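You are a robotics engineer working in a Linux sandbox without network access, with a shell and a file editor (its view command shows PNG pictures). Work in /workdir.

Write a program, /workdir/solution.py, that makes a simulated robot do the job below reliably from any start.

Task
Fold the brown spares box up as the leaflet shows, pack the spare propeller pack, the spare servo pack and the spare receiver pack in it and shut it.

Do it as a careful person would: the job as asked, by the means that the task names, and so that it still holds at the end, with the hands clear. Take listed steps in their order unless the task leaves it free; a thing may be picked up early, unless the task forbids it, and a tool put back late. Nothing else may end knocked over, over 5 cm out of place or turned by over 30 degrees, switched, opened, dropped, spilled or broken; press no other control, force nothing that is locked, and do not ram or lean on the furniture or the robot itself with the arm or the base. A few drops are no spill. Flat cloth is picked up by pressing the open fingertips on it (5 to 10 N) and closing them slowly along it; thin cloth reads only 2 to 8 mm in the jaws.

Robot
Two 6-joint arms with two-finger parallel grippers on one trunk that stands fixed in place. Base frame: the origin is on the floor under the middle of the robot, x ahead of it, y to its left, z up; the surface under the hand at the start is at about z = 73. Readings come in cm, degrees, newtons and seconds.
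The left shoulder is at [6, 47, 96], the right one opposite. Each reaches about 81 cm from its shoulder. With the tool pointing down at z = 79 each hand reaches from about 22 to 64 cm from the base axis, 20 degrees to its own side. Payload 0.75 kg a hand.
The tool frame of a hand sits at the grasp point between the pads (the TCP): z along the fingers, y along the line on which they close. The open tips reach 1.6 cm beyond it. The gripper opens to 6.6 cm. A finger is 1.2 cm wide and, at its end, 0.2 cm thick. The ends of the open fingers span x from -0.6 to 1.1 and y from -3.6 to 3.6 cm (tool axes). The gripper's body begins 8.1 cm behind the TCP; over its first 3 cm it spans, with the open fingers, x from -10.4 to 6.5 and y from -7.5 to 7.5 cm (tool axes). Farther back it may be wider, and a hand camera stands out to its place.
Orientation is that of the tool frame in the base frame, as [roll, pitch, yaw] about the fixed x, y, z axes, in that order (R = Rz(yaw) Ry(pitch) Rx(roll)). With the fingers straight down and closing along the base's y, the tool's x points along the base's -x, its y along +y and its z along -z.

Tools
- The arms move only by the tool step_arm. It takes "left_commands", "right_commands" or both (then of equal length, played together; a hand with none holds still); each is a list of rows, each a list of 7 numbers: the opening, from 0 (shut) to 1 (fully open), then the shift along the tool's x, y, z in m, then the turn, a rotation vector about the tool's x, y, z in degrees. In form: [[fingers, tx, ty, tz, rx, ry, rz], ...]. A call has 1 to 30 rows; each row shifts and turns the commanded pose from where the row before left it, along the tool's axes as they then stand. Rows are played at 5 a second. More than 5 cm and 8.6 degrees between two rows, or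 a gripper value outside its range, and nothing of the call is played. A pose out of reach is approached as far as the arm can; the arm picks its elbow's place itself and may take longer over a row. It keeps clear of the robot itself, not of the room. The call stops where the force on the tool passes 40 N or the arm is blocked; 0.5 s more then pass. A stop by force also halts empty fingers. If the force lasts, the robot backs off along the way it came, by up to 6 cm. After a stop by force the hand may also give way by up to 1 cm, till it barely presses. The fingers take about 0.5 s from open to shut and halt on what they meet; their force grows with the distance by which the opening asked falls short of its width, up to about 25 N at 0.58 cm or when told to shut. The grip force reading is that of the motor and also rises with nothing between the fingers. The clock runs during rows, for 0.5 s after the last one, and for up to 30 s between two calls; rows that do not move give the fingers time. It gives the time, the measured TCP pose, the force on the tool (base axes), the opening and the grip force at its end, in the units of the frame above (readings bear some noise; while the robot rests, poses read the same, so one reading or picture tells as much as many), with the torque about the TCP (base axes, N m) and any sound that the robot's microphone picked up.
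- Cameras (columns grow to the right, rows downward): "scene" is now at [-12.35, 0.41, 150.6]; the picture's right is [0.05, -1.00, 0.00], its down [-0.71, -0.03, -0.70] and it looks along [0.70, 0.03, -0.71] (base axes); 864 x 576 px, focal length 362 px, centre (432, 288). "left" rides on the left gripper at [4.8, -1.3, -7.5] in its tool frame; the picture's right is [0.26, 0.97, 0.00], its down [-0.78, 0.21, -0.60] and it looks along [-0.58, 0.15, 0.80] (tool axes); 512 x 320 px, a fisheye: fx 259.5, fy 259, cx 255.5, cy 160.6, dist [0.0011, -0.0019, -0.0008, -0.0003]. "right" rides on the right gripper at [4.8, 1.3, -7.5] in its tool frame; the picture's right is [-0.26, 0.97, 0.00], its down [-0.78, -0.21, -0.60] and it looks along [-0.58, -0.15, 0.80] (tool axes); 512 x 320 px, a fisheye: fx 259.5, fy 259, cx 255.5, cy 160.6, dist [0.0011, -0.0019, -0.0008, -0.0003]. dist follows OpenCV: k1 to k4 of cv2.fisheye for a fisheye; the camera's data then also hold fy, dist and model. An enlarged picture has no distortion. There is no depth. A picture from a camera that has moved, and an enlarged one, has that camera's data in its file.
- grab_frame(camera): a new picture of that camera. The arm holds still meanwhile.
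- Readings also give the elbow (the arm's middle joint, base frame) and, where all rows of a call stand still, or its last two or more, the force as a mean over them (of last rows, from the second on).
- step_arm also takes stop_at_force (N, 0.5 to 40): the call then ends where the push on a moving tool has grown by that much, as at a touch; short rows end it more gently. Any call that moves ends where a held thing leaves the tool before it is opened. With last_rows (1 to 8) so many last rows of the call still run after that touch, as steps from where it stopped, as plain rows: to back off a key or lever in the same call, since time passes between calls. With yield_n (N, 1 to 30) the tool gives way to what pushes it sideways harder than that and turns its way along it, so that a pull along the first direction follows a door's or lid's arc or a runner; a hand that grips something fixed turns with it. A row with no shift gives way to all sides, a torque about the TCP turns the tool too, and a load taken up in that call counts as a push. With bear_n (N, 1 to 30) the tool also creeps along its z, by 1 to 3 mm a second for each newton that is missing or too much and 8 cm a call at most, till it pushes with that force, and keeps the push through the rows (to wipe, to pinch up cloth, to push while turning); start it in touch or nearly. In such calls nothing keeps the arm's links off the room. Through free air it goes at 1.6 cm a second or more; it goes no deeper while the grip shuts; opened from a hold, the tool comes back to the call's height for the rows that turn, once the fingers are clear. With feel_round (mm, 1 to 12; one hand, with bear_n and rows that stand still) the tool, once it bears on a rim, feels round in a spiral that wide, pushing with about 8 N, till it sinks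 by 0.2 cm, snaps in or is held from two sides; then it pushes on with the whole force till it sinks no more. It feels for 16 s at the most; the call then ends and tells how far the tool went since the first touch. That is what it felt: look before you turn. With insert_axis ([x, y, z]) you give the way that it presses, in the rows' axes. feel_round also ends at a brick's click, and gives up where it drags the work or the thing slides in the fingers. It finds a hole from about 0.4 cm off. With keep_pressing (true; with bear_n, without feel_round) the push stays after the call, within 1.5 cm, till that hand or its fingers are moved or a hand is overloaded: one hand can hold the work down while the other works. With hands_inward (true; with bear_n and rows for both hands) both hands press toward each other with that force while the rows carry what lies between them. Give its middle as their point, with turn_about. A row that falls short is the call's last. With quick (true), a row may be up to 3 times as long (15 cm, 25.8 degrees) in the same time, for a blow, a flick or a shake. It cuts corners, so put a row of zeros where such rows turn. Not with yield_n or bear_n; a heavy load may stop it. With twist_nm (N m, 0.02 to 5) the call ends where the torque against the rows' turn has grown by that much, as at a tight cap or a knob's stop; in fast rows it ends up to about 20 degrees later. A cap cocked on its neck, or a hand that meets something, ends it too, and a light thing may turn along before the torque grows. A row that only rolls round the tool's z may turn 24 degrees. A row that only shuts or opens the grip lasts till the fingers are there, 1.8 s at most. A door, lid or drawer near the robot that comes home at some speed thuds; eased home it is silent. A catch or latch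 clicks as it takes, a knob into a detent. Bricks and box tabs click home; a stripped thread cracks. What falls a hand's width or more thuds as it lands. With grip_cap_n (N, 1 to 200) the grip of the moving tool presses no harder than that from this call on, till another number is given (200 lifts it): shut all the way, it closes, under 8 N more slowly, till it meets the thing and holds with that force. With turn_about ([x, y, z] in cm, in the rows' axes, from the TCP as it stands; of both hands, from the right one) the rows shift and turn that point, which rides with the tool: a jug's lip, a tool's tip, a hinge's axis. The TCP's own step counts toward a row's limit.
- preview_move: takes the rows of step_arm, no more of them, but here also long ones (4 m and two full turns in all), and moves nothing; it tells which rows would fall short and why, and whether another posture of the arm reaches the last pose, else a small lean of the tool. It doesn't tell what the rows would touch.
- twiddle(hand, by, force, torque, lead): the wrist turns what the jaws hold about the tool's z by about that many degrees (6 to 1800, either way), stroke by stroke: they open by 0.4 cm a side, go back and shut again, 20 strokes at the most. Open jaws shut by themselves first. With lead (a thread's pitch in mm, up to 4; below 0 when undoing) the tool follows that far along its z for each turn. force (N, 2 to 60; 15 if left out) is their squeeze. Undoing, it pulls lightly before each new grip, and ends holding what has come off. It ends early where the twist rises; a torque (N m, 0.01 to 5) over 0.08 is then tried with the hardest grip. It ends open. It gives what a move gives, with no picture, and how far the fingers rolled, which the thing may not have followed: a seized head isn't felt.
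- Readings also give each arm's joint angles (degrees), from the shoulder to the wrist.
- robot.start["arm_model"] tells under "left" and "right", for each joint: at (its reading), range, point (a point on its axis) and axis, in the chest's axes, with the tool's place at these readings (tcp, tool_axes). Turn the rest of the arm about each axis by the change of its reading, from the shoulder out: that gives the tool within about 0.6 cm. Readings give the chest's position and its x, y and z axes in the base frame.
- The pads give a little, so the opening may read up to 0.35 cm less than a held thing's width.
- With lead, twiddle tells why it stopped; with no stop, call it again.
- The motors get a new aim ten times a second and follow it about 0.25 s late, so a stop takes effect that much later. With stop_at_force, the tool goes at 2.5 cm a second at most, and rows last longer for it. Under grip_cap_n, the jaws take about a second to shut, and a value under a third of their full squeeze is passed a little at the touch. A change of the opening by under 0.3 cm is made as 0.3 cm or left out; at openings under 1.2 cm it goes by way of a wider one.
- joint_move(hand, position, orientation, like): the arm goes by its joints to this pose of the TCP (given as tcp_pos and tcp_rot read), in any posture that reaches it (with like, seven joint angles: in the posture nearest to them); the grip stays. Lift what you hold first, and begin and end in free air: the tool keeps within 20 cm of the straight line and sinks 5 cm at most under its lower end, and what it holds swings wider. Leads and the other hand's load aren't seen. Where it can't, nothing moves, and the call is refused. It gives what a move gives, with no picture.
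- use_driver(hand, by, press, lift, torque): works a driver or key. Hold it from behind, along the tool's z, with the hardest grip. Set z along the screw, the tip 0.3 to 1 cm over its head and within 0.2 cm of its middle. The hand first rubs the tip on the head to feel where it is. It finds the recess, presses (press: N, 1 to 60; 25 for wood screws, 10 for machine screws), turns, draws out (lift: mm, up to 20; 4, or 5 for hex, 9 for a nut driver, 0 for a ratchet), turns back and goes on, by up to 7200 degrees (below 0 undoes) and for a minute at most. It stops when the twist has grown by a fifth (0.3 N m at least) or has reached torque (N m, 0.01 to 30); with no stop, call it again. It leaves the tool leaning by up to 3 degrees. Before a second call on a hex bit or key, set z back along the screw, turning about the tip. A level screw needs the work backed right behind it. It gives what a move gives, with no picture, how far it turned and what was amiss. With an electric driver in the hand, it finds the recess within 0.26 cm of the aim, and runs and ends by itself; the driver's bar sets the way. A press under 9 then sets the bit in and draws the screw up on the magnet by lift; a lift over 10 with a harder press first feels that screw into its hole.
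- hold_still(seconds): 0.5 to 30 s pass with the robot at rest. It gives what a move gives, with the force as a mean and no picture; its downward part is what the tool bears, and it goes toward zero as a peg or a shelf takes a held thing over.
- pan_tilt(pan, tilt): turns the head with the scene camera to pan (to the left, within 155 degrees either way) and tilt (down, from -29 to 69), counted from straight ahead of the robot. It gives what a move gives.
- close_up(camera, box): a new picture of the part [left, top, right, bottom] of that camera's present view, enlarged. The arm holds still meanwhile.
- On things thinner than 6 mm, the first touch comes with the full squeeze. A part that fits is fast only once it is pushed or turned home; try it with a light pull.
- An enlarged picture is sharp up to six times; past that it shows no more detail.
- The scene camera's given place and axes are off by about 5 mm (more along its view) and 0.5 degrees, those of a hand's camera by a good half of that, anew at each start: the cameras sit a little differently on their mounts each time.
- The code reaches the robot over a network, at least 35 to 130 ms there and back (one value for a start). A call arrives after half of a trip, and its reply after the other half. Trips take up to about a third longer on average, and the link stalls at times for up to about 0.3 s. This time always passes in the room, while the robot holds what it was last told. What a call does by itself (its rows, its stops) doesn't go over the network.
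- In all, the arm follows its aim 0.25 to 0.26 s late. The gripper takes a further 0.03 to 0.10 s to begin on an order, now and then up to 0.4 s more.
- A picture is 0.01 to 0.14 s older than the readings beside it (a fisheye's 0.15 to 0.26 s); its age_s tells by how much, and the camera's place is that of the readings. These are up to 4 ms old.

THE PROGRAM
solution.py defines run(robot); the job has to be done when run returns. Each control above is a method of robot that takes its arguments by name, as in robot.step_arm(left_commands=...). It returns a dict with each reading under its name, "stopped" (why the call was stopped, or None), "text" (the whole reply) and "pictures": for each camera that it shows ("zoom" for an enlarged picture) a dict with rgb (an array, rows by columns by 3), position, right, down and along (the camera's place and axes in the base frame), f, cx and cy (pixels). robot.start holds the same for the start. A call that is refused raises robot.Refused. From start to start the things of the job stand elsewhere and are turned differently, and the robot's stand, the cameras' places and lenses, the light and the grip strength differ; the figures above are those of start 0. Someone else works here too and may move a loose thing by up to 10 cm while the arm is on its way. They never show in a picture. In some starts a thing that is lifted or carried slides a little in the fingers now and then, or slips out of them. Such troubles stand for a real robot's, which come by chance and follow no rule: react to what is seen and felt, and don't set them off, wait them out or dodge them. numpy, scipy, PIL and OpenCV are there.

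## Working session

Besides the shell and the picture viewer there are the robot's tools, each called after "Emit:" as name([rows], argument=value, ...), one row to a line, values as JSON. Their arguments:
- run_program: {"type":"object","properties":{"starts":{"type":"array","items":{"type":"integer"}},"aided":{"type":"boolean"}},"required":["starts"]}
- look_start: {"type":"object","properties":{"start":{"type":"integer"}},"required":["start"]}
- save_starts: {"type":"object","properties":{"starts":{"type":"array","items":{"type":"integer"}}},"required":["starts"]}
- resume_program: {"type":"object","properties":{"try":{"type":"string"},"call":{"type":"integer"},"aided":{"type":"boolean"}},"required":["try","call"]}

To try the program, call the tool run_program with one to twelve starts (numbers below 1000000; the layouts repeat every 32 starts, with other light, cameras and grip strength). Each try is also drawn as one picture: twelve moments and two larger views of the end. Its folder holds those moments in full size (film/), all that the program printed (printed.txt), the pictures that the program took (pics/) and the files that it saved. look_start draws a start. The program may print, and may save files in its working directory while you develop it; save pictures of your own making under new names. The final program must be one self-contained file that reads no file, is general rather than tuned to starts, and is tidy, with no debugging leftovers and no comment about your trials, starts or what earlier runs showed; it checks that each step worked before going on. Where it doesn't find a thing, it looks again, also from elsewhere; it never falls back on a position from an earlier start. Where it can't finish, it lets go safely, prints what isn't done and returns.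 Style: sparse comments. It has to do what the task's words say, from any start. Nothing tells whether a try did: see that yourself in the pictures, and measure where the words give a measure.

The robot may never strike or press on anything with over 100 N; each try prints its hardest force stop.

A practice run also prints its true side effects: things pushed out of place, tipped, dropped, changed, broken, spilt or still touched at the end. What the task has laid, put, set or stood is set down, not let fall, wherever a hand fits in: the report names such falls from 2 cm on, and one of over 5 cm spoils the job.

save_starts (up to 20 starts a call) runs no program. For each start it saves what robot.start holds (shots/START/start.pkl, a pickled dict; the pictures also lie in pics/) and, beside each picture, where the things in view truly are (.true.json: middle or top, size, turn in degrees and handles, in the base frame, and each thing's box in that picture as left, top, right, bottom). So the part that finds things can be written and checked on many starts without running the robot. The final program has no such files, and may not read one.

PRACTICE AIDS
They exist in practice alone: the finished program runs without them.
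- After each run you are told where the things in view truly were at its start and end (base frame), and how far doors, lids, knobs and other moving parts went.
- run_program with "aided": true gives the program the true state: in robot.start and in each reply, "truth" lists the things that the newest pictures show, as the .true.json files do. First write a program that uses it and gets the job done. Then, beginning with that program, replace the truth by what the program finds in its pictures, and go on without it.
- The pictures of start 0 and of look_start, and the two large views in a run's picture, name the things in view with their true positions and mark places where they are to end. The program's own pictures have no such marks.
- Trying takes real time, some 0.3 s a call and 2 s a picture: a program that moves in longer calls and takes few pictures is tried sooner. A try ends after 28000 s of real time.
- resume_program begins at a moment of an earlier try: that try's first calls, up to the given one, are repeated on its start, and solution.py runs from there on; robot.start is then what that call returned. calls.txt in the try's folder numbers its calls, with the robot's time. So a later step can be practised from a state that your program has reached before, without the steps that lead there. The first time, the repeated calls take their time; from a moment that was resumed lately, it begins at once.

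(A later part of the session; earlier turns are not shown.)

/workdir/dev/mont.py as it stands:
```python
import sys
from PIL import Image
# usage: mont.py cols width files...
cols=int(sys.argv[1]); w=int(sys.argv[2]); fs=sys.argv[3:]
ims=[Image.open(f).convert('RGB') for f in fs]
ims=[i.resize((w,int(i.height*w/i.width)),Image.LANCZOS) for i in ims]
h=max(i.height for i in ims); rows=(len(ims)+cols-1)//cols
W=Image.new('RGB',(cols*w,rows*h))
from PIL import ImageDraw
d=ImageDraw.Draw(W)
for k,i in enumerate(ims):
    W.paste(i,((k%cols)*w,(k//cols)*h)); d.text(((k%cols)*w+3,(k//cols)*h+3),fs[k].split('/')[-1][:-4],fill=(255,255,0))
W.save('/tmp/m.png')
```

```bash
cd /workdir && cat dev/kin.py dev/motion.py
```

```text
import re

import numpy as np
from scipy.spatial.transform import Rotation as Rot

UPPER, FORE, HAND, BEND = 30.585, 30.0, 19.97, np.radians(11.23)
TOOL = np.array([[0, 0, 1.], [0, 1, 0], [-1, 0, 0]])
LIMITS = np.radians([[-175, 175], [-104, 70], [2, 178], [-175, 175], [-105, 126], [-175, 175]])


def rx(a):
    c, s = np.cos(a), np.sin(a)
    return np.array([[1, 0, 0], [0, c, -s], [0, s, c]])


def ry(a):
    c, s = np.cos(a), np.sin(a)
    return np.array([[c, 0, s], [0, 1, 0], [-s, 0, c]])


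def rz(a):
    c, s = np.cos(a), np.sin(a)
    return np.array([[c, -s, 0], [s, c, 0], [0, 0, 1]])


def wrap(a):
    return (a + np.pi) % (2 * np.pi) - np.pi


class Chain:
    def __init__(self, shoulder):
        self.s = np.array(shoulder, float)

    def fk(self, q, jac=False):
        A = rz(q[0])
        elbow = self.s + A @ ry(q[1] + BEND) @ [0, 0, UPPER]
        B = A @ ry(q[1] + q[2] - np.pi / 2)
        wrist = elbow + B[:, 0] * FORE
        C = B @ rx(q[3])
        D = C @ ry(q[4])
        p = wrist + D[:, 0] * HAND
        R = D @ rx(q[5]) @ TOOL
        if not jac:
            return p, R
        axes = np.array([[0, 0, 1], A[:, 1], A[:, 1], B[:, 0], C[:, 1], D[:, 0]])
        pts = np.array([self.s, self.s, elbow, wrist, wrist, wrist])
        return p, R, np.vstack([np.cross(axes, p - pts).T, axes.T])

    def ik(self, p, R, near=None):
        w = p - R[:, 2] * HAND - self.s
        d = np.linalg.norm(w)
        if d > UPPER + FORE - 0.02:
            return None
        q0 = np.arctan2(w[1], w[0])
        up = np.arctan2(w[2], np.hypot(w[0], w[1]))
        a = np.arccos((UPPER ** 2 + d * d - FORE ** 2) / (2 * UPPER * d))
        b = np.arccos((FORE ** 2 + d * d - UPPER ** 2) / (2 * FORE * d))
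        q1 = np.pi / 2 - up - a - BEND
        q2 = b - up - q1 + np.pi / 2
        M = (rz(q0) @ ry(b - up)).T @ R @ TOOL.T
        q4 = np.arccos(np.clip(M[0, 0], -1, 1))
        q3, q5 = np.arctan2(M[1, 0], -M[2, 0]), np.arctan2(M[0, 1], M[0, 2])
        q = np.array([q0, q1, q2, q3, q4, q5])
        if near is not None:
            f = np.array([q0, q1, q2, wrap(q3 + np.pi), -q4, wrap(q5 + np.pi)])
            if np.abs(f - near).sum() < np.abs(q - near).sum():
                return f
        return q


TIP, JAW = np.array([0.25, 0, 1.6]), 3.3
STIFF = np.array([72, 225, 240, 58, 85, 20])
UP = np.array([0, 0, 1.])


def unit(v):
    v = np.asarray(v, float)
    return v / np.linalg.norm(v)


def tool(along, across):
    z = unit(along)
    y = unit(np.asarray(across, float) - z * (z @ across))
    return np.c_[np.cross(y, z), y, z]


def turn_between(A, B):
    return Rot.from_matrix(A.T @ B).as_rotvec()


class Stuck(Exception):
    pass


class Hand:
    def __init__(self, name, side):
        self.name, self.side = name, side
        self.chain = Chain([6, 47 * side, 96])
        self.cmd = self.tip = self.R = self.q = None
        self.lead, self.force, self.grip = np.zeros(6), np.zeros(3), 1.0
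        self.shift, self.twist = np.zeros(3), np.eye(3)

    def joints(self, tip, R):
        Rm = R @ self.twist.T
        return self.chain.ik(tip - self.shift - Rm @ TIP, Rm, self.q)

    def finger(self, which):
        return self.at + self.R[:, 1] * which * self.gap / 2

    def sag(self, q):
        p, R, J = self.chain.fk(q, True)
        lever = J[2] + np.cross(J[3:].T, -12 * R[:, 2])[:, 2]
        return np.radians(lever * [0, 0.025, 0.016, 0.1, 0.06, 0]), lever, R, J

    def resting(self):
        q = self.chain.ik(*self.read, self.q)
        return self.chain.fk(q + self.sag(q)[0])

    def command(self, q, force):
        sag, lever, R, J = self.sag(q)
        band = np.radians([0.27, 0.0140 * abs(lever[1]), 0.34, 0.12, 0.15, 0.12])
        self.lead = np.clip(self.lead + 4 * (q - self.q), -band, band)
        self.q = q
        Jt = J[:3] + np.cross(J[3:].T, R @ TIP).T
        qc = q + sag + self.lead + Jt.T @ force / 100 / STIFF
        if (qc < LIMITS[:, 0]).any() or (qc > LIMITS[:, 1]).any():
            raise Stuck(f'the {self.name} arm is at the end of a joint {np.degrees(qc).round()}')
        return self.chain.fk(qc)

    def rows(self, path):
        out = []
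        for w in path:
            tip, R = np.asarray(w.get('tip', self.tip), float), w.get('R', self.R)
            force, grip = np.asarray(w.get('force', self.force), float), w.get('grip', self.grip)
            tip = tip - R[:, 1] * w.get('finger', 0) * JAW * grip
            t0, R0, f0, g0 = self.tip, self.R, self.force, self.grip
            turn = turn_between(R0, R)
            n = max(np.linalg.norm(tip - t0) * 5 / w.get('speed', 10), np.degrees(np.linalg.norm(turn)) / 6.5,
                    np.linalg.norm(force - f0) / 3, w.get('rows', 1))
            n = int(np.ceil(n - 1e-6))
            for k in range(1, n + 1):
                s = k / n
                q = self.joints(t0 + (tip - t0) * s, R0 @ Rot.from_rotvec(turn * s).as_matrix())
                if q is None:
                    raise Stuck(f'the {self.name} hand cannot reach {np.round(tip)}')
                out.append((g0 + (grip - g0) * s, *self.command(q, f0 + (force - f0) * s)))
            self.tip, self.R, self.force, self.grip = tip, R, force, grip
        return out


def steps(start, poses):
    """Turns absolute poses into rows, and tells for each row which pose it leads to."""
    rows, index = [], []
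    p0, R0 = start
    for k, (grip, p, R) in enumerate(poses):
        step, spin = p - p0, turn_between(R0, R)
        m = int(np.ceil(max(np.linalg.norm(step) / 4.8, np.degrees(np.linalg.norm(spin)) / 8.4, 1e-6)))
        for _ in range(m):
            rows.append([float(v) for v in (grip, *(R0.T @ step / m / 100), *np.degrees(spin / m))])
            index.append(k)
            R0 = R0 @ Rot.from_rotvec(spin / m).as_matrix()
        p0 = p
    return rows, index


class Rig:
    def __init__(self, robot):
        self.robot = robot
        self.A, self.B = Hand('left', 1), Hand('right', -1)
        self.read(robot.start)
        for h in (self.A, self.B):
            self.sync(h)

    def read(self, reply):
        self.last = reply
        for h in (self.A, self.B):
            R = Rot.from_euler('xyz', reply[h.name + '_tcp_rot'], degrees=True).as_matrix()
            h.read = (np.array(reply[h.name + '_tcp_pos'], float), R)
            h.at = h.read[0] + R @ TIP + h.shift
            h.gap = reply[h.name + '_finger_gap']
            h.felt = np.array(reply.get(h.name + '_mean force', reply[h.name + '_wrist_force']), float)

    def sync(self, h):
        h.q = h.chain.ik(*h.read, h.q)
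        h.lead, h.force = np.zeros(6), np.zeros(3)
        h.tip, h.R = h.at, h.read[1] @ h.twist
        h.cmd = h.command(h.q, h.force)

    def jump(self, h, tip, R, finger=0):
        tip = tip - R[:, 1] * finger * JAW
        h.q = None
        q = h.joints(np.asarray(tip, float), R)
        if q is None:
            raise Stuck(f'the {h.name} hand cannot reach {np.round(tip)}')
        h.q = q
        h.lead, h.force = np.zeros(6), np.zeros(3)
        h.cmd = h.command(q, h.force)
        h.tip, h.R = np.asarray(tip, float), R
        angles = Rot.from_matrix(h.cmd[1]).as_euler('xyz', degrees=True)
        like = np.insert(np.degrees(q) * [-h.side, 1, 1, -h.side, 1, -h.side], 2, 0)
        self.read(self.robot.joint_move(hand=h.name, position=h.cmd[0].tolist(), orientation=angles.tolist(), like=like.tolist()))

    def move(self, a=(), b=(), **extra):
        poses = {h: h.rows(path) for h, path in ((self.A, a), (self.B, b)) if len(path) or h.force.any()}
        n = max(map(len, poses.values()))
        for h, p in poses.items():
            p += [p[-1] if p else (h.grip, *h.cmd)] * (n - len(p))
        k = 0
        while k < n:
            size = min(30, n - k)
            while True:
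                rows = {h: steps(h.cmd, p[k:k + size]) for h, p in poses.items()}
                count = max(len(r) for r, _ in rows.values())
                if count <= 30:
                    break
                size -= 1
            reply = self.robot.step_arm(**{h.name + '_commands': r + [[r[-1][0]] + [0] * 6] * (count - len(r)) for h, (r, _) in rows.items()}, **extra)
            self.read(reply)
            short = [line for line in reply['text'].splitlines() if 'out of reach' in line]
            if reply['stopped'] and 'left the tool' in reply['stopped']:
                for h in poses:
                    h.cmd = h.resting()
                k += min(size, int(re.search(r'row (\d+)', reply['stopped'])[1])) - 1
                continue
            if reply['stopped'] or short:
                raise Stuck(reply['stopped'] or short[0])
            k += size
            for h, p in poses.items():
                h.cmd = p[k - 1][1:]

    def go(self, h, path, other=(), **extra):
        self.move(*((path, other) if h is self.A else (other, path)), **extra)
```

```bash
cd /workdir && cat dev/body.py dev/blank.py dev/dbg.py dev/r.py dev/mk.sh
```

```text
def _block(x0, x1, y0, y1, z0, z1, step=0.8):
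    g = [np.linspace(a, b, max(2, int(abs(b - a) / step) + 2)) for a, b in ((x0, x1), (y0, y1), (z0, z1))]
    P = np.stack(np.meshgrid(*g, indexing='ij'), -1)
    keep = np.ones(P.shape[:3], bool)
    keep[1:-1, 1:-1, 1:-1] = False
    return P[keep]


def hand_points(gap, side):
    parts = [_block(-2, 2.3, -7.5, 7.5, -7.3, -10.5), _block(-4.3, -2, -6, 6, -8.5, -11), _block(-4.3, 1.5, -2.5, 2.5, -11, -14),
             _block(-11, -4, -2.4, 2.4, -9.5, -14), _block(3.5, 6.3, -1.3 * side - 1.3, -1.3 * side + 1.3, -6.4, -9), _block(-2.9, 2.9, -2.9, 2.9, -13, -23)]
    fingers = []
    for z in np.linspace(1.6, -7.3, 24):
        x0, x1 = np.interp(-z, [-1.6, 5.2, 6, 7.3], [-0.3, -2.8, -2.5, -1.5]), np.interp(-z, [-1.6, 5.2, 6, 7.3], [0.8, 3.2, 3.0, 1.5])
        y0, y1 = np.interp(-z, [-1.6, 6], [0, 0.3]), np.interp(-z, [-1.6, 4.6, 7.3], [0.2, 2.6, 2.6])
        b = _block(x0, x1, gap / 2 + y0, gap / 2 + y1, z, z, 0.5)
        fingers += [b, b * [1, -1, 1]]
    return np.vstack(parts), np.vstack(fingers)


def arm_points(h, tip, R, grip):
    body, fingers = hand_points(grip * 6.6, h.side)
    p = np.asarray(tip) - R @ TIP
    q = h.chain.ik(p, R)
    pts = [p + body @ R.T, p + fingers @ R.T]
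    if q is not None:
        Bm = rz(q[0]) @ ry(q[1] + q[2] - np.pi / 2)
        pts.append(p - R[:, 2] * HAND + _block(-30, 0, -2.8, 2.8, -2.8, 2.8, 1.5) @ Bm.T)
    return np.vstack(pts), q


def clearance(rig, a=None, b=None):
    from scipy.spatial import cKDTree
    a = a or (rig.A.tip, rig.A.R, rig.A.grip)
    b = b or (rig.B.tip, rig.B.R, rig.B.grip)
    (PA, qa), (PB, qb) = arm_points(rig.A, *a), arm_points(rig.B, *b)
    d = cKDTree(PA).query(PB)[0].min()
    plat = [np.hypot(np.maximum(P[:, 0] - 14.3, 0), np.maximum(P[:, 2] - 91.2, 0)).min() for P in (PA, PB)]
    qs = ['--' if q is None else np.round(np.degrees(q[2:])).astype(int).tolist() for q in (qa, qb)]
    return f'hands {d:.1f} plat {plat[0]:.1f} {plat[1]:.1f} q {qs[0]} {qs[1]}'


TABLE, CARD = 73.0, 0.3


def _pair(half):
    return [(x, y) for x, y in half] + [(-x, y) for x, y in half[::-1]]


def _panels():
    """name: (parent, a point of the crease, its axis, outline), in the flat blank's axes: x to the right, y to the lid."""
    X, Y = np.eye(3)[:2]
    p = {'base': (None, None, None, _pair([(8.65, -9.15), (8.65, 9.17)])),
         'front': ('base', (0, -9.15), -X, _pair([(8.8, -13.85), (8.8, -9.15)])),
         'top': ('front', (0, -13.85), -X, _pair([(8.5, -14.53), (8.5, -13.85)])),
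         'inner': ('top', (0, -14.53), -X, _pair([(3.15, -18.85), (3.3, -19.15), (6.3, -19.15), (6.45, -18.85), (8.1, -18.85), (8.4, -14.53)])),
         'back': ('base', (0, 9.17), X, _pair([(8.65, 9.17), (8.65, 13.88)])),
         'lid': ('back', (0, 13.88), X, _pair([(8.21, 13.88), (8.21, 31.17)])),
         'flap': ('lid', (0, 31.17), X, _pair([(7.7, 31.17), (6.55, 34.95)]))}
    for s in (1, -1):
        for name, parent, point, axis, outline in (
                ('side', 'base', (8.65, 0), -s * Y, [(8.65, -8.82), (13.4, -8.82), (13.4, 8.82), (8.65, 8.82)]),
                ('front ear', ('side', s), (0, -8.82), -X, [(8.9, -14.65), (12.1, -14.65), (13.15, -12.6), (13.15, -8.82), (8.9, -8.82)]),
                ('back ear', ('side', s), (0, 8.82), X, [(9, 8.82), (13.17, 8.82), (13.17, 12.25), (12.15, 14.15), (9, 14.15)]),
                ('wing', 'lid', (8.21, 0), -s * Y, [(8.21, 14.5), (9, 14.65), (9.75, 15.2), (10.85, 16.5), (12.1, 18.7), (12.1, 28.9), (8.21, 30.3)])):
            p[name, s] = (parent, (point[0] * s, point[1]), axis, [(x * s, y) for x, y in outline[::s]])
    return p


PANELS = _panels()


def spin(axis, degrees):
    return Rot.from_rotvec(np.asarray(axis, float) / np.linalg.norm(axis) * np.radians(degrees)).as_matrix()


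def folded(angles):
    """Each panel's turn and shift in the base panel's axes."""
    out = {'base': (np.eye(3), np.zeros(3))}
    for name, (parent, point, axis, _) in list(PANELS.items())[1:]:
        R, t = out[parent]
        S, c = spin(axis, angles.get(name, 0)), np.array([*point, CARD / 2])
        out[name] = (R @ S, t + R @ (c - S @ c))
    return out


SHORT = {'right side': 'rs', 'left side': 'ls', 'right front ear': 'rfe', 'left front ear': 'lfe', 'front wall': 'fw', 'wall top': 'top',
         'inner wall': 'iw', 'right back ear': 'rbe', 'left back ear': 'lbe', 'back wall': 'bw', 'lid': 'lid', 'right lid wing': 'rw',
         'left lid wing': 'lw', 'lid flap': 'flap'}
TRUE, SEEN, DRY = {}, {}, False


def truth(reply):
    t = {x['name']: x for x in reply.get('truth', [])}
    TRUE.update(t)
    now = {v: round(t['brown spares box ' + k]['now']) for k, v in SHORT.items() if 'brown spares box ' + k in t}
    s = ' '.join(f'{v}={a}' for v, a in now.items() if abs(a - SEEN.get(v, 0)) > 1.5)
    SEEN.update({v: a for v, a in now.items() if abs(a - SEEN.get(v, 0)) > 1.5})
    _ = ' '.join(f"{v}={t['brown spares box ' + k]['now']:.0f}" for k, v in SHORT.items() if 'brown spares box ' + k in t and abs(t['brown spares box ' + k]['now']) > 1.5)
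    b = t.get('brown spares box')
    return (f"box {b['centre'][0]},{b['centre'][1]},{b['yaw']:.0f} {'t' + str(b['tilt']) + ' ' if b['tilt'] else ''}" if b else '') + s


def snap(rig, label, centre=(40, 0, 77), half=19):
    c = rig.robot.start['pictures'].get('scene') if rig.robot.start.get('pictures') else None
    if c is None or 'scene' in TRUE:
        if 'scene' not in TRUE:
            TRUE['scene'] = rig.robot.grab_frame(camera='scene')['pictures']['scene']
        c = TRUE['scene']
    v = np.array(centre) - c['position']
    z = v @ c['along']
    u, w, h = c['cx'] + c['f'] * (v @ c['right']) / z, c['cy'] + c['f'] * (v @ c['down']) / z, half * c['f'] / z
    r = rig.robot.close_up(camera='scene', box=[int(u - 1.5 * h), int(w - h), int(u + 1.5 * h), int(w + h)])
    print(label, truth(r))
    return r


def tell(rig, label, clear=True):
    print(label, *(f"{n} err{np.round(h.at - h.tip, 2).tolist()} F{np.round(h.felt, 1).tolist()}" for n, h in (('A', rig.A), ('B', rig.B))),
          [l for l in rig.last['text'].splitlines() if 'sound' in l or 'hear' in l or 'click' in l] or '', clearance(rig) if clear else '')


def true_box():
    b = TRUE['brown spares box']
    R = rz(np.radians(b['yaw']))
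    c = np.array([*b['centre'][:2], 73.0])
    return (lambda x, y, z=0: c + R @ [x, y, z]), R


def hsnap(rig, h, label):
    r = rig.robot.grab_frame(camera=h.name)
    print(label, truth(r))
    return r


LOG = []
_read = Rig.read


def _logged(self, reply):
    _read(self, reply)
    odd = [l for l in reply['text'].splitlines() if not l.startswith(('time_s', 'left', 'right', 'chest', 'head pan', 'stops so far'))]
    if odd and self.A.cmd is not None:
        print('  >>', *odd)
    if self.A.cmd is not None:
        import pickle
        LOG.append({h.name: dict(cmd=h.cmd, read=h.read, felt=h.felt, moment=reply[h.name + '_moment'], aim=h.tip, force=h.force, q=h.q, lead=h.lead) for h in (self.A, self.B)})
        pickle.dump(LOG, open('log.pkl', 'wb'))


Rig.read = _logged

def run(robot):
    rig = Rig(robot)
    snap(rig, 'start')
    front_roll(rig)
#!/bin/bash
cd /workdir; cat dev/kin.py dev/motion.py dev/body.py dev/blank.py dev/dbg.py "$@" > solution.py; python3 -m py_compile solution.py
```

```bash
cd /workdir && cat dev/tray.py dev/back.py
```

```text
def tan(d):
    return np.tan(np.radians(d))


def sincos(d):
    return np.sin(np.radians(d)), np.cos(np.radians(d))


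def frame():
    P, Rb = true_box()
    return P, Rb[:, 0], Rb[:, 1]


def drag(rig, goal, yaw):
    A, B = rig.A, rig.B
    P, Rb = true_box()
    G = rz(np.radians(yaw))
    spots = {A: (0, -4), B: (0, 20)}
    for h, s in ((B, -1), (A, 1)):
        rig.jump(h, P(*spots[h], 10), tool(G[:, 1] * s * tan(20) - UP, G[:, 0]))
    rig.move(*[[dict(tip=P(*spots[h], 1.5), grip=0), dict(tip=P(*spots[h], .3), speed=3), dict(force=-7 * UP), dict(rows=2)] for h in (A, B)])
    n = int(np.linalg.norm(P(0, 0)[:2] - goal) + abs(wrap(np.radians(yaw) - np.arctan2(Rb[1, 0], Rb[0, 0]))) * 20) + 2
    to = {h: np.array([*goal, 73.3]) + G @ [*spots[h], 0] for h in (A, B)}
    rig.move(*[[dict(tip=to[h], force=-7 * UP + 6 * unit(to[h] - h.tip), rows=1 + n), dict(rows=2)] for h in (A, B)])
    rig.move(*[[dict(force=0 * UP), dict(tip=h.tip + 10 * UP)] for h in (A, B)])
    snap(rig, 'dragged')


PIN = 19


def side(rig, s):
    A, B = rig.A, rig.B
    P, ex, ey = frame()
    out = ex * s
    RB = tool(-ey * .9 - UP, ex)
    RA = tool(-out * tan(12) + ey * tan(12 if s > 0 else 20) - UP, ex - s * ey * tan(13))
    y, L, H = -4.5, 4.75, 17

    def at(x, z, **more):
        return dict(tip=P(s * x, y, z), finger=s, **more)

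    def where():
        p = A.finger(s) - P(0, 0)
        return p @ out, p[2]

    def state(label):
        hsnap(rig, A, f'{label} F={A.felt.round().tolist()} x={where()[0]:.2f} z={where()[1] - za:.2f}')
    rig.jump(A, P(14.8 * s, y, 10), RA, s)
    rig.jump(B, P(s, -.5, 8), RB)
    rig.move([dict(grip=1), at(14.8, 1.5), at(14.8, .2, speed=3), dict(force=-6 * UP), dict(rows=2)],
             [dict(tip=P(s, -.5, 1.5), grip=0), dict(tip=P(s, -.5, .5), speed=3), dict(force=-6 * UP), dict(rows=2)])
    za = where()[1]
    rig.move([at(13.2, za, force=-7 * UP, speed=3), dict(force=-H * out - 6 * UP, rows=5), dict(rows=2)], [dict(tip=B.at, force=-PIN * UP, rows=3), dict(force=-PIN * UP + 0.65 * H * out, rows=5)])
    print('pin', B.felt)
    x0 = where()[0]

    def arc(a):
        sn, cs = sincos(min(a, 30))
        return at(x0 - L * (1 - cs), za + L * sincos(a)[0], force=-H * out + UP * min(a / 12, 1) * ((7 - H * sn) / cs + 4), speed=3)
    aim = 25
    rig.move([arc(a) for a in (0, 6, 12, 18, aim)] + [dict(rows=1)])
    for _ in range(5):
        angle = np.degrees(np.arcsin(np.clip((where()[1] - za) / L, -1, 1)))
        if angle > 28:
            break
        aim += max(3, 0.7 * (31 - angle))
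        rig.move([arc(aim), dict(rows=1)])
    rig.move([dict(force=0 * UP), at(14.6, 2.4, speed=5), at(14.4, za, speed=4), dict(force=-5 * UP)],
             [dict(force=-PIN * UP, rows=6), dict(force=0 * UP), dict(tip=P(s, -.5, 1.5)), dict(tip=P(0, 3, 1.5)), dict(tip=P(0, 3, .5), speed=4), dict(force=-PIN * UP)])

    def arc2(a):
        sn, cs = sincos(a)
        r = np.interp(a, [75, 135], [3.3, 3.3])
        z = np.interp(a, [15, 45, 75], [0, 2.0, 3.2]) if a < 78 else r * sn
        x = L * cs - (L * sn - z) * tan(12) if a < 78 else r * cs
        push = -out * np.interp(a, [15, 45, 75, 135], [13, 10, 8, 7]) + UP * np.interp(a, [15, 25, 45, 75, 135], [0, 6, 2, -1, -9])
        return at(x0 + .5 - L + x, za + z, grip=np.interp(a, [60, 90], [1, .6]), force=push, speed=3)
    rig.move([at(13.0, za, speed=3), dict(force=-12 * out - 4 * UP)], [dict(force=-PIN * UP + 4 * out)])
    for angles in ((15, 22, 30), (45, 60), (75, 90, 105), (120, 133)):
        rig.move([arc2(a) for a in angles] + [dict(rows=1)])
    rig.move([dict(rows=4)])
    z1 = where()[1]
    for k in range(1, 12):
        rig.move([dict(force=A.force - 1.3 * UP, tip=A.tip - .05 * UP - .04 * out), dict(rows=1)])
        if z1 - where()[1] > .45:
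            break
    rig.move([dict(arc2(120), force=-3 * out), dict(arc2(100), force=0 * UP), at(10.5, 4.0, speed=4, grip=.8), at(11, 11)], [dict(force=-PIN * UP)])
    rig.move([], [dict(force=0 * UP), dict(tip=B.tip + 9 * UP + 3 * ey)])
    snap(rig, 'free')


def pin(rig, h, tip, R, force):
    rig.jump(h, tip + 10 * UP, R)
    rig.go(h, [dict(tip=tip + 1.2 * UP, grip=0), dict(tip=tip, speed=3), dict(force=-5 * UP), dict(rows=1)])
    rig.go(h, [dict(tip=h.at, force=-force * UP)])


def twist_flap(rig, h, hinge, axis, flap, along, reach, angles, label='', spring=70):
    """Grips a flap that runs from hinge along flap, and turns it about axis."""
    normal = np.cross(axis, flap)

    def pose(a, back=0, flip=1, **more):
        S = spin(axis, a)
        return dict(tip=hinge + S @ (flap * reach - along * back), R=S @ tool(along, normal * flip), **more)
    flip = min((1, -1), key=lambda f: abs(h.joints(pose(angles[-1] / 2, 0, f)['tip'], pose(angles[-1] / 2, 0, f)['R'])[5]))
    rig.jump(h, **pose(0, 7, flip))
    rig.go(h, [dict(grip=.7), pose(0, 0, flip, speed=6), dict(grip=0, rows=3), dict(rows=2)])
    done = 0
    for goal in angles:
        rig.go(h, [pose(a, 0, flip) for a in np.linspace(done, goal, 2 + int((goal - done) / 13))[1:]] + [dict(rows=1)])
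        done = goal
        hsnap(rig, h, f'{label} {goal} F {h.felt.round()}')
    rig.robot.hold_still(seconds=3)
    rig.go(h, [pose(a, 0, flip) for a in np.linspace(done, done - spring, 6)[1:]] + [dict(grip=.3), dict(rows=2), pose(done - spring, 7, flip)])
    hsnap(rig, h, f'{label} free')


def front_ears(rig):
    A, B = rig.A, rig.B
    P, ex, ey = frame()
    pin(rig, B, P(0, 11.5, .5), tool(-ey * .9 - UP, ex), 15)
    for s in (1, -1):
        sn, cs = sincos(91)
        up = UP * sn + ex * s * cs
        twist_flap(rig, A, P(8.65 * s, -8.81, .15) + up * 2.8, -s * up, spin(-s * up, -8) @ -ey, -up, 4.5, (60, 110, 150, 168), 'ear')
    rig.move([], [dict(force=0 * UP), dict(tip=B.tip + 9 * UP + 3 * ey)])
    snap(rig, 'ears')


def front_lift(rig):
    A, B = rig.A, rig.B
    P, ex, ey = frame()
    pin(rig, B, P(0, 3, .5), tool(-ey * .9 - UP, ex), PIN)
    RA = tool(ey * tan(12) - UP, -ey)
    L, H = 9.5, 13

    def at(y, z, **more):
        return dict(tip=P(0, -y, z), finger=1, **more)

    def where():
        p = A.finger(1) - P(0, 0)
        return -p @ ey, p[2]

    def state(label):
        hsnap(rig, A, f'{label} F={A.felt.round().tolist()} y={where()[0]:.2f} z={where()[1] - za:.2f}')
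    rig.jump(A, P(0, -20.2, 8), RA, 1)
    rig.move([dict(grip=1), at(20.2, 1.5), at(20.2, .2, speed=3), dict(force=-6 * UP), dict(rows=2)])
    za = where()[1]
    rig.move([at(18.7, za, force=-5 * UP + 4 * ey, speed=3), dict(force=H * ey - 5 * UP, rows=4), dict(rows=2)], [dict(rows=3), dict(force=-PIN * UP - 0.3 * H * ey, rows=4)])
    y0 = where()[0]
    state(f'push za={za:.2f}')

    def arc(a):
        sn, cs = sincos(a)
        return at(y0 - L * (1 - cs), za + L * sn, force=H * (ey * cs - UP * sn) + min(a / 15, 1) * 5.5 * (UP * cs + ey * sn), speed=4)
    for angles in ((0, 5, 10, 15, 20),):
        rig.move([arc(a) for a in angles] + [dict(rows=1)])
        state(f'a{angles[-1]}')
    rig.move([dict(force=0 * UP), at(20.5, 5.5), at(20.5, 3)], [dict(force=-PIN * UP)])
    state('free')
    rig.move([dict(tip=A.tip + 6 * UP)], [dict(force=0 * UP), dict(tip=B.tip + 9 * UP + 3 * ey)])
    snap(rig, 'lifted')


def front_raise(rig):
    A, B = rig.A, rig.B
    P, ex, ey = frame()
    pin(rig, B, P(0, 5, .5), tool(-ey * .9 - UP, ex), 11)

    def at(y, z, lean, gap, fy=0, fz=0, speed=4):
        return dict(tip=P(0, y, z), R=tool(ey * tan(lean) - UP, -ey), finger=1, grip=gap / 6.6, force=fy * ey + fz * UP, speed=speed)

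    def held(a, phi, push):
        (sa, ca), (sp, cp) = sincos(a), sincos(phi)
        return at(-9.15 - 4.7 * ca - 2.8 * cp, .15 + 4.7 * sa + 2.8 * sp, 90 - phi, 0, push * sa, push * ca, 6)

    def state(label):
        p = A.finger(1) - P(0, 0)
        hsnap(rig, A, f'{label} y={p @ ey:.2f} z={p[2]:.2f} gap={A.gap:.1f} F={A.felt.round().tolist()}')
    rig.jump(A, P(0, -20.5, 8), at(0, 0, 35, 6.6)['R'], 1)
    rig.move([dict(grip=1), at(-20.3, 1.5, 35, 6.6, speed=8), at(-20.3, .2, 35, 6.6, 0, -3, 3), dict(rows=1)])
    z = A.finger(1)[2] - 73 + .15
    rig.move([at(y, z, 35, 6.6, 0, 0, 3) for y in (-20.3, -17.8)])
    rig.move([at(-17.2, 1, 35, 5, 4, 3), at(-16.4, 1.9, 35, 3.5, 4, 3), at(-15.9, 2.4, 35, 2, 4, 3), dict(rows=1)])
    rig.move([at(-15.9, 2.6, 35, 0, 3, 3), dict(rows=3)])
    for rows in (((15, 55, 5), (30, 60, 6), (45, 70, 6)), ((60, 78, 6), (72, 88, 5), (82, 100, 4))):
        rig.move([held(*r) for r in rows] + [dict(rows=2)])
        state(rows[-1])
    rig.move([dict(rows=8), at(-10.5, 7, 5, 2, 2), at(-13, 6.5, 20, 4), at(-17, 6, 30, 6, speed=6), at(-20, 10, 35, 6, speed=10)])
    state('free')


def front_roll(rig):
    A, B = rig.A, rig.B
    P, ex, ey = frame()

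    def at(y, z, lean, gap, fy=0, fz=0, speed=4):
        return dict(tip=P(0, y - .6, z), R=tool(ey * tan(lean) - UP, -ey), finger=-1, grip=gap / 6.6, force=fy * ey + fz * UP, speed=speed)
    rig.move([at(-19, 13, 40, 4, speed=10), at(-19, 6.5, 42, 4, speed=10), at(-15.5, 6.3, 42, 4, speed=8)])
    rig.move([at(*row) for row in ((-12.5, 7.6, 42, 4, 3, 1), (-10, 8.1, 42, 4, 3, 0), (-8.2, 7.6, 38, 4.2, 3, -2))])
    rig.move([at(*row) for row in ((-7.1, 6.5, 28, 4.2, 3, -4), (-6.4, 5.1, 17, 4.3, 2, -6), (-5.8, 3.6, 6, 4.1, 2, -7), (-5.4, 2.4, 0, 3.7, 0, -6), (-5.6, 1.5, 0, 3.3, 0, -5),
                                   (-6.2, 1.3, 0, 2.6, 0, -3), (-6.9, 1.4, 0, 1.9, 0, 0), (-7.6, 1.6, 0, 1.2, 0, 1), (-7.8, 1.7, 0, 0, 0, 1))] + [dict(rows=2)])
    hsnap(rig, A, f'pinched {A.gap} {A.felt.round()}')
    rig.move([dict(grip=.4, force=0 * UP), dict(rows=1), dict(tip=A.tip + 5 * UP)])
    seat(rig)


def seat(rig):
    A, B = rig.A, rig.B
    P, ex, ey = frame()
    R = tool(-UP, ex)
    R = tool(-UP, -ey)
    rig.move([dict(tip=P(0, -8.6, 6.5), R=R, grip=0), dict(rows=2), dict(tip=P(0, -8.6, 5.2), speed=3), dict(force=-6 * UP), dict(rows=1)])
    hsnap(rig, A, f'touch z={A.at[2] - 73:.2f} y={(A.at - P(0, 0)) @ ey:.2f} {A.felt.round()}')
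    for f in (12, 20):
        rig.move([dict(force=-f * UP), dict(rows=2)])
        hsnap(rig, A, f'press z={A.at[2] - 73:.2f} {A.felt.round()}')
    rig.move([dict(force=0 * UP), dict(tip=A.tip + 4 * UP)], [dict(force=0 * UP), dict(tip=B.tip + 9 * UP + 3 * ey)])
    snap(rig, 'seated', P(0, -8, 3), 12)


def tray_grip(P, ex, ey, pitch=0, x=0, **more):
    S = spin(ex, pitch)
    edge = P(0, -9.3)
    return dict(tip=edge + S @ (P(x, -8.8, 2) - edge), R=S @ tool(-UP, -ey), **more)


def hold_tray(rig, x=0, again=False):
    A = rig.A
    P, ex, ey = frame()
    g = tray_grip(P, ex, ey, 0, x)
    if again:
        rig.move([dict(grip=.4, force=0 * UP), dict(tip=A.tip + 4 * UP), dict(g, tip=g['tip'] + 4 * UP)])
    else:
        rig.jump(A, g['tip'] + 7 * UP, g['R'])
    rig.move([dict(grip=.5), g, dict(grip=0, rows=2), dict(force=-3 * UP, rows=2)])
    print('tray gap', A.gap)


def carry(rig, goal, yaw=180):
    G = rz(np.radians(yaw))
    g = tray_grip(lambda x, y, z=0: np.array([*goal, 73]) + G @ [x, y, z], G[:, 0], G[:, 1])
    rig.move([dict(tip=rig.A.tip + .3 * UP), dict(g, tip=g['tip'] + .3 * UP, speed=6), g, dict(force=-3 * UP), dict(rows=1)])
    if DRY:
        TRUE['brown spares box'] = dict(centre=[*goal, 73], yaw=yaw)
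    snap(rig, 'carried')


def back_ears(rig):
    B = rig.B
    P, ex, ey = frame()
    for s in (1, -1):
        hold_tray(rig, -4.5 * s, True)
        twist_flap(rig, B, P(8.65 * s, 8.82, 2.9), s * UP, spin(s * UP, -10) @ ey, -UP, 4.1, (110, 170), 'ear')
    hold_tray(rig, 0, True)
    snap(rig, 'back ears')


def lid_axes(ex, ey, b):
    return spin(ex, b) @ ey, spin(ex, b) @ UP


def back_wall(rig):
    A, B = rig.A, rig.B
    P, ex, ey = frame()
    T = 18

    def both(t, b, back=0, **more):
        S, edge = spin(ex, t), P(0, -9.3)
        d, n = lid_axes(ex, ey, b)
        return tray_grip(P, ex, ey, t, rows=more.get('rows', 1)), dict(tip=edge + S @ (P(0, 9.17, .15) - edge) + d * (23.3 + back), R=tool(-d, n), **more)
    rig.move([dict(force=0 * UP), both(T, T)[0]])
    hsnap(rig, A, 'pitched')
    rig.jump(B, **both(T, T - 2, 6)[1])
    rig.move([], [dict(grip=1), both(T, T - 2, speed=6)[1], dict(grip=0, rows=4), dict(rows=2)])
    hsnap(rig, B, f'gap {B.gap}')
    for part in (((12, 24), (6, 30), (0, 36), (0, 48), (0, 60)), ((0, 70), (0, 80), (0, 90))):
        ways = [both(t, b, rows=3, force=2 * lid_axes(ex, ey, b)[0]) for t, b in part]
        rig.move([w[0] for w in ways], [w[1] for w in ways])
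        hsnap(rig, B, f'{part[-1]} {B.felt.round()}')
    rig.move([dict(force=-3 * UP)], [dict(rows=15)] + [both(0, b, force=0 * UP)[1] for b in (78, 65, 52)] + [dict(grip=.6), both(0, 52, 6)[1]])
    snap(rig, 'back wall')


def wings(rig, b=48):
    B = rig.B
    P, ex, ey = frame()
    d, n = lid_axes(ex, ey, b)
    for s in (1, -1):
        twist_flap(rig, B, P(8.21 * s, 9.17, .15) + d * 18.3, -s * d, s * ex, -d - s * ex * tan(22), 2.7, (60, 110, 150), 'wing')
    snap(rig, 'wings')


def flap(rig, b=48):
    B = rig.B
    P, ex, ey = frame()
    d, n = lid_axes(ex, ey, b)
    twist_flap(rig, B, P(0, 9.17, .15) + d * 22, ex, d, -d, 1.6, (50, 100), 'flap', 45)
    snap(rig, 'flap')
```

```bash
cd /workdir && cat dev/dry.py dev/scan.py dev/last.sh; tail -30 runs/034_start1/calls.txt | head -5; sed -n 140,150p runs/034_start1/calls.txt; cat shots/1/pics/000_scene.true.json | head -c 5000
```

```text
"""python3 dev/dry.py 'cx,cy,yaw' 'statement' : dry run of steps in solution.py, prints joint ranges and clearances per move"""
import sys, io, contextlib, pickle
import numpy as np
from scipy.spatial import cKDTree
G = {}
exec(open('/workdir/solution.py').read(), G)
cx, cy, yaw = map(float, sys.argv[1].split(','))
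G['TRUE']['brown spares box'] = dict(centre=[cx, cy, 73.1], yaw=yaw, tilt=0)
for n in ('snap', 'hsnap', 'tell'):
    G[n] = lambda *a, **k: None
G['DRY'] = True
G['print'] = lambda *a, **k: None
Rig, Hand = G['Rig'], G['Hand']
start = pickle.load(open('/workdir/shots/1/start.pkl', 'rb'))
class Fake:
    def __getattr__(self, n):
        return lambda **k: dict(start, stopped=None, text='')
fake = Fake(); fake.start = start
Rig.read = G['_read']
rig = Rig(fake)
def echo(self, reply):
    for h in (self.A, self.B):
        h.at, h.gap = h.tip, h.grip * 6.6
Rig.read = echo
trace = {}
_cmd = Hand.command
def cmd(self, q, force):
    trace.setdefault(self, []).append(q)
    return _cmd(self, q, force)
Hand.command = cmd
def look(h, q, grip):
    p, R = h.chain.fk(q)
    P, _ = G['arm_points'](h, p + R @ G['TIP'], R, grip)
    body = p + G['hand_points'](grip * 6.6, h.side)[0] @ R.T
    return P, body[:, 2].min() - 73
def report(kind, g0):
    T = {h: trace.get(h, [h.q]) for h in (rig.A, rig.B)}
    n = max(map(len, T.values()))
    d = plat = low = 99; far = 0
    for k in sorted(set(list(range(0, n, 3)) + [n - 1])):
        S = [look(h, T[h][min(k, len(T[h]) - 1)], h.grip) for h in T]
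        d = min(d, cKDTree(S[0][0]).query(S[1][0][::2])[0].min())
        for (P, l), h in zip(S, T):
            if h in trace:
                plat = min(plat, np.hypot(np.maximum(P[:, 0] - 14.3, 0), np.maximum(P[:, 2] - 91.2, 0)).min()); low = min(low, l)
                far = max(far, (P[:, 0] - (P[:, 2] - 73) * .2)[P[:, 2] < 100].max(initial=0))
    s = ''
    for h, name in ((rig.A, 'A'), (rig.B, 'B')):
        if h in trace:
            Q = np.degrees(trace[h])
            s += f' {name} q1<{Q[:,1].max():.0f} q3 {Q[0,3]:.0f}>{Q[-1,3]:.0f} q4 {Q[:,4].min():.0f}..{Q[:,4].max():.0f} q5 {Q[:,5].min():.0f}..{Q[:,5].max():.0f}'
    print(f'{kind}{s} | d {d:.1f} plat {plat:.1f} low {low:.1f} far {far:.0f}')
    trace.clear()
for name in ('move', 'jump'):
    def wrapd(f, name):
        def g(self, *a, **k):
            trace.clear(); r = f(self, *a, **k); report(name[0], None); return r
        return g
    setattr(Rig, name, wrapd(getattr(Rig, name), name))
G['rig'] = rig
try:
    exec(sys.argv[2], G)
except G['Stuck'] as e:
    print('STUCK', e)
"""helpers for offline pose screening"""
import numpy as np, itertools
from scipy.spatial import cKDTree
exec(open('/workdir/solution.py').read())
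HA, HB = Hand('left', 1), Hand('right', -1)
def place(cx, cy, yaw):
    G = rz(np.radians(yaw)); c = np.array([cx, cy, 73.])
    return (lambda x, y, z=0: c + G @ [x, y, z]), G[:, 0], G[:, 1]
def judge(h, poses, other=None, grip=0):
    """min |q4|, limit margin, platform gap, far reach, gap to other hand"""
    h.q = None; Q = []; plat = d = 99; far = 0
    for tip, R in poses:
        q = h.joints(tip, R)
        if q is None: return None
        if h.q is not None and np.abs(q - h.q).max() > 1.2: return None
        h.q = q; Q.append(q)
        Pn, _ = arm_points(h, tip, R, grip); Pn = Pn[::3]
        plat = min(plat, np.hypot(np.maximum(Pn[:, 0] - 14.3, 0), np.maximum(Pn[:, 2] - 91.2, 0)).min())
        far = max(far, (Pn[:, 0] - (Pn[:, 2] - 73) * .2)[Pn[:, 2] < 105].max(initial=0))
        if other is not None: d = min(d, other.query(Pn)[0].min())
    Q = np.array(Q)
    return dict(q4=np.degrees(np.abs(Q[:, 4]).min()), lim=np.degrees(np.minimum(Q - LIMITS[:, 0], LIMITS[:, 1] - Q).min()), plat=plat, far=far, d=d)
def show(r): return ' '.join(f'{k} {v:.0f}' for k, v in r.items()) if r else '--'
#!/bin/bash
# montage of the pictures of the newest run: last.sh cols width [first] [count] [pattern]
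d=${RUN:-$(ls -d runs/* | tail -1)}; echo $d
fs=$(ls $d/pics/*${5}.png | grep -v /000_ | tail -n +${3:-1} | head -${4:-99})
python3 dev/mont.py $1 $2 $fs
142 207.7 s step_arm
143 207.8 s grab_frame
144 210.0 s step_arm
145 210.1 s grab_frame
146 214.7 s step_arm
140 204.0 s step_arm
141 205.5 s step_arm
142 207.7 s step_arm
143 207.8 s grab_frame
144 210.0 s step_arm
145 210.1 s grab_frame
146 214.7 s step_arm
147 214.7 s grab_frame
148 217.1 s step_arm
149 218.9 s step_arm
150 219.0 s grab_frame
{"time_s": 0.0, "things": [{"name": "brown spares box", "centre": [43.8, 7.8, 73.1], "size": [17.3, 18.3, 0.3], "yaw": -174.0, "tilt": 0, "foot_top_z": [73.0, 73.3], "box": [369, 233, 448, 296]}, {"name": "spare propeller pack", "centre": [42.7, -34.8, 73.9], "size": [13.5, 4.0, 1.8], "yaw": -165.0, "tilt": 0, "foot_top_z": [73.0, 74.8], "box": [565, 242, 608, 293]}, {"name": "brown spares box inside", "top": [43.8, 7.6, 73.3], "size": [14.6, 14.6], "yaw": -174.0}, {"name": "spare servo pack", "centre": [37.0, 32.9, 74.0], "size": [6.0, 4.5, 2.0], "yaw": 39.0, "tilt": 0, "foot_top_z": [73.0, 75.0], "box": [282, 267, 313, 297]}, {"name": "spare receiver pack", "centre": [47.3, 41.4, 74.0], "size": [7.0, 4.5, 2.0], "yaw": 45.0, "tilt": 0, "foot_top_z": [73.0, 75.0], "box": [256, 233, 289, 262]}, {"name": "brown spares box inner wall", "centre": [42.1, 24.6, 73.1], "handles": [[42.0, 26.1, 73.1]], "moves": "turns", "axis": [1.0, 0.1, 0.0], "pivot": [42.3, 22.3, 73.1], "now": 0.0, "shut_open": [90.0, 0.0], "box": [325, 240, 348, 296]}, {"name": "brown spares box wall top", "centre": [42.4, 22.0, 73.1], "moves": "turns", "axis": [1.0, 0.1, 0.0], "pivot": [42.4, 21.6, 73.1], "now": -0.0, "shut_open": [90.0, 0.0], "box": [345, 239, 351, 296]}, {"name": "brown spares box front wall", "centre":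 [42.6, 19.3, 73.1], "moves": "turns", "axis": [1.0, 0.1, 0.0], "pivot": [42.9, 16.9, 73.1], "now": -0.0, "shut_open": [90.0, 0.0], "box": [348, 237, 370, 297]}, {"name": "brown spares box left front ear", "centre": [53.6, 20.6, 73.1], "handles": [[52.4, 22.8, 73.1]], "moves": "turns", "axis": [1.0, 0.1, 0.0], "pivot": [53.9, 17.7, 73.1], "now": -0.0, "shut_open": [90.0, 0.0], "box": [347, 224, 371, 238]}, {"name": "brown spares box right front ear", "centre": [31.7, 18.4, 73.1], "handles": [[31.9, 20.7, 73.1]], "moves": "turns", "axis": [1.0, 0.1, 0.0], "pivot": [31.9, 15.5, 73.1], "now": -0.0, "shut_open": [90.0, 0.0], "box": [343, 296, 370, 314]}, {"name": "brown spares box right back ear", "centre": [34.0, -4.7, 73.1], "handles": [[34.6, -6.6, 73.1]], "moves": "turns", "axis": [-1.0, -0.1, 0.0], "pivot": [33.7, -2.1, 73.1], "now": 0.0, "shut_open": [90.0, 0.0], "box": [447, 289, 472, 307]}, {"name": "brown spares box left side", "centre": [54.8, 8.9, 73.1], "moves": "turns", "axis": [0.1, -1.0, 0.0], "pivot": [52.4, 8.7, 73.1], "now": 0.0, "shut_open": [90.0, 0.0], "box": [371, 219, 440, 237]}, {"name": "brown spares box right side", "centre": [32.8, 6.7, 73.1], "moves": "turns", "axis": [-0.1, 1.0, 0.0], "pivot": [35.2, 6.9, 73.1], "now": 0.0, "shut_open": [90.0, 0.0], "box": [370, 290, 449, 313]}, {"name": "brown spares box right lid wing", "centre": [36.1, -15.9, 73.1], "handles": [[34.9, -17.1, 73.1]], "moves": "turns", "axis": [-0.1, 1.0, 0.0], "pivot": [37.9, -15.4, 73.1], "now": 0.0, "shut_open": [90.0, 0.0], "box": [471, 282, 539, 300]}, {"name": "brown spares box back wall", "centre": [44.9, -3.7, 73.1], "moves": "turns", "axis": [-1.0, -0.1, 0.0], "pivot": [44.7, -1.3, 73.1], "now": -0.0, "shut_open": [90.0, 0.0], "box": [442, 232, 469, 290]}, {"name": "brown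 spares box lid", "centre": [46.0, -14.6, 73.1], "moves": "turns", "axis": [-1.0, -0.1, 0.0], "pivot": [45.2, -6.0, 73.1], "now": 0.0, "shut_open": [90.0, 0.0], "box": [460, 229, 542, 287]}]}
```

Emit:
resume_program(try="034_start1", call=147, aided=true)

```text
start 1: the program ran to its end; ended at 235 s after 16 calls; force stops 0; side effects: none; picture: runs/036_start1/film.png
truly, at the start (base frame, cm): brown spares box middle [43.8, 7.8, 73.1], turned -174.0 degrees; spare propeller pack middle [42.7, -34.8, 73.9], turned -165.0 degrees; brown spares box inside top [43.8, 7.6, 73.3], turned -174.0 degrees; spare servo pack middle [37.0, 32.9, 74.0], turned 39.0 degrees; spare receiver pack middle [47.3, 41.4, 74.0], turned 45.0 degrees; brown spares box inner wall middle [42.1, 24.6, 73.1], turned to 0.0 degrees (shut 90.0, open 0.0); brown spares box wall top middle [42.4, 22.0, 73.1], turned to -0.0 degrees (shut 90.0, open 0.0); brown spares box front wall middle [42.6, 19.3, 73.1], turned to -0.0 degrees (shut 90.0, open 0.0); brown spares box left front ear middle [53.6, 20.6, 73.1], turned to -0.0 degrees (shut 90.0, open 0.0); brown spares box right front ear middle [31.7, 18.4, 73.1], turned to -0.0 degrees (shut 90.0, open 0.0); brown spares box right back ear middle [34.0, -4.7, 73.1], turned to 0.0 degrees (shut 90.0, open 0.0); brown spares box left side middle [54.8, 8.9, 73.1], turned to 0.0 degrees (shut 90.0, open 0.0); brown spares box right side middle [32.8, 6.7, 73.1], turned to 0.0 degrees (shut 90.0, open 0.0); brown spares box right lid wing middle [36.1, -15.9, 73.1], turned to 0.0 degrees (shut 90.0, open 0.0); brown spares box back wall middle [44.9, -3.7, 73.1], turned to -0.0 degrees (shut 90.0, open 0.0); brown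 spares box lid middle [46.0, -14.6, 73.1], turned to 0.0 degrees (shut 90.0, open 0.0)
truly, at the end (base frame, cm): brown spares box middle [39.8, 6.1, 73.2], turned 179.0 degrees; spare propeller pack middle [42.7, -34.8, 73.9], turned -165.0 degrees; brown spares box inside top [39.8, 5.9, 73.3], turned 179.0 degrees; spare servo pack middle [37.0, 32.9, 74.0], turned 39.0 degrees; spare receiver pack middle [47.3, 41.4, 74.0], turned 45.0 degrees; brown spares box inner wall middle [40.0, 17.3, 78.6], turned to 41.6 degrees (shut 90.0, open 0.0); brown spares box wall top middle [40.0, 18.8, 76.6], turned to 49.7 degrees (shut 90.0, open 0.0); brown spares box front wall middle [40.0, 17.0, 74.7], turned to 40.5 degrees (shut 90.0, open 0.0); brown spares box left front ear middle [45.8, 14.8, 75.6], turned to 90.8 degrees (shut 90.0, open 0.0); brown spares box right front ear middle [34.1, 14.9, 75.7], turned to 91.5 degrees (shut 90.0, open 0.0); brown spares box back wall middle [39.6, -5.4, 73.2], turned to -0.0 degrees (shut 90.0, open 0.0); brown spares box right back ear middle [30.3, -5.2, 75.5], turned to -10.8 degrees (shut 90.0, open 0.0); brown spares box left back ear middle [48.9, -5.5, 75.5], turned to -13.2 degrees (shut 90.0, open 0.0); brown spares box left side middle [48.6, 5.9, 75.5], turned to 87.2 degrees (shut 90.0, open 0.0); brown spares box right side middle [31.0, 6.3, 75.5], turned to 86.2 degrees (shut 90.0, open 0.0); brown spares box lid middle [39.4, -16.4, 73.1], turned to 0.0 degrees (shut 90.0, open 0.0)
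truly, parts that move: brown spares box inner wall turns from 90 (shut) to 0 (open) degrees: 0 at the start, 0 to 81.3 on the way, 41.6 at the end; brown spares box wall top turns from 90 (shut) to 0 (open) degrees: -0 at the start, -0 to 82.6 on the way, 49.7 at the end; brown spares box front wall turns from 90 (shut) to 0 (open) degrees: -0 at the start, -0 to 90.6 on the way, 40.5 at the end; brown spares box left front ear turns from 90 (shut) to 0 (open) degrees: -0 at the start, -0 to 91.3 on the way, 90.8 at the end; brown spares box right front ear turns from 90 (shut) to 0 (open) degrees: -0 at the start, -0 to 91.8 on the way, 91.5 at the end; brown spares box right back ear turns from 90 (shut) to 0 (open) degrees: 0 at the start, -10.8 to 0 on the way, -10.8 at the end; brown spares box left side turns from 90 (shut) to 0 (open) degrees: 0 at the start, 0 to 89.9 on the way, 87.2 at the end; brown spares box right side turns from 90 (shut) to 0 (open) degrees: 0 at the start, 0 to 89.7 on the way, 86.2 at the end
start box 39.6,6.1,179 rs=86 ls=87 rfe=91 lfe=90 fw=44 top=15 iw=2 rbe=-11 lbe=-13
pinched 1.83 [-2.  3.  0.] box 39.7,6.0,179 rs=89 ls=89 fw=90 top=82 iw=81
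  >> stopped in row 9 (left hand): the held thing left the tool; the commanded pose is now the measured one
touch z=5.10 y=-8.70 [-3.  2. 10.] box 39.7,6.0,179 fw=35 top=67 iw=60
press z=5.07 [-2.  2. 18.] box 39.7,6.0,179 
press z=5.04 [-4.  3. 26.] box 39.7,6.0,178 
seated box 39.8,6.1,179 rs=86 ls=87 fw=40 top=50 iw=42
```

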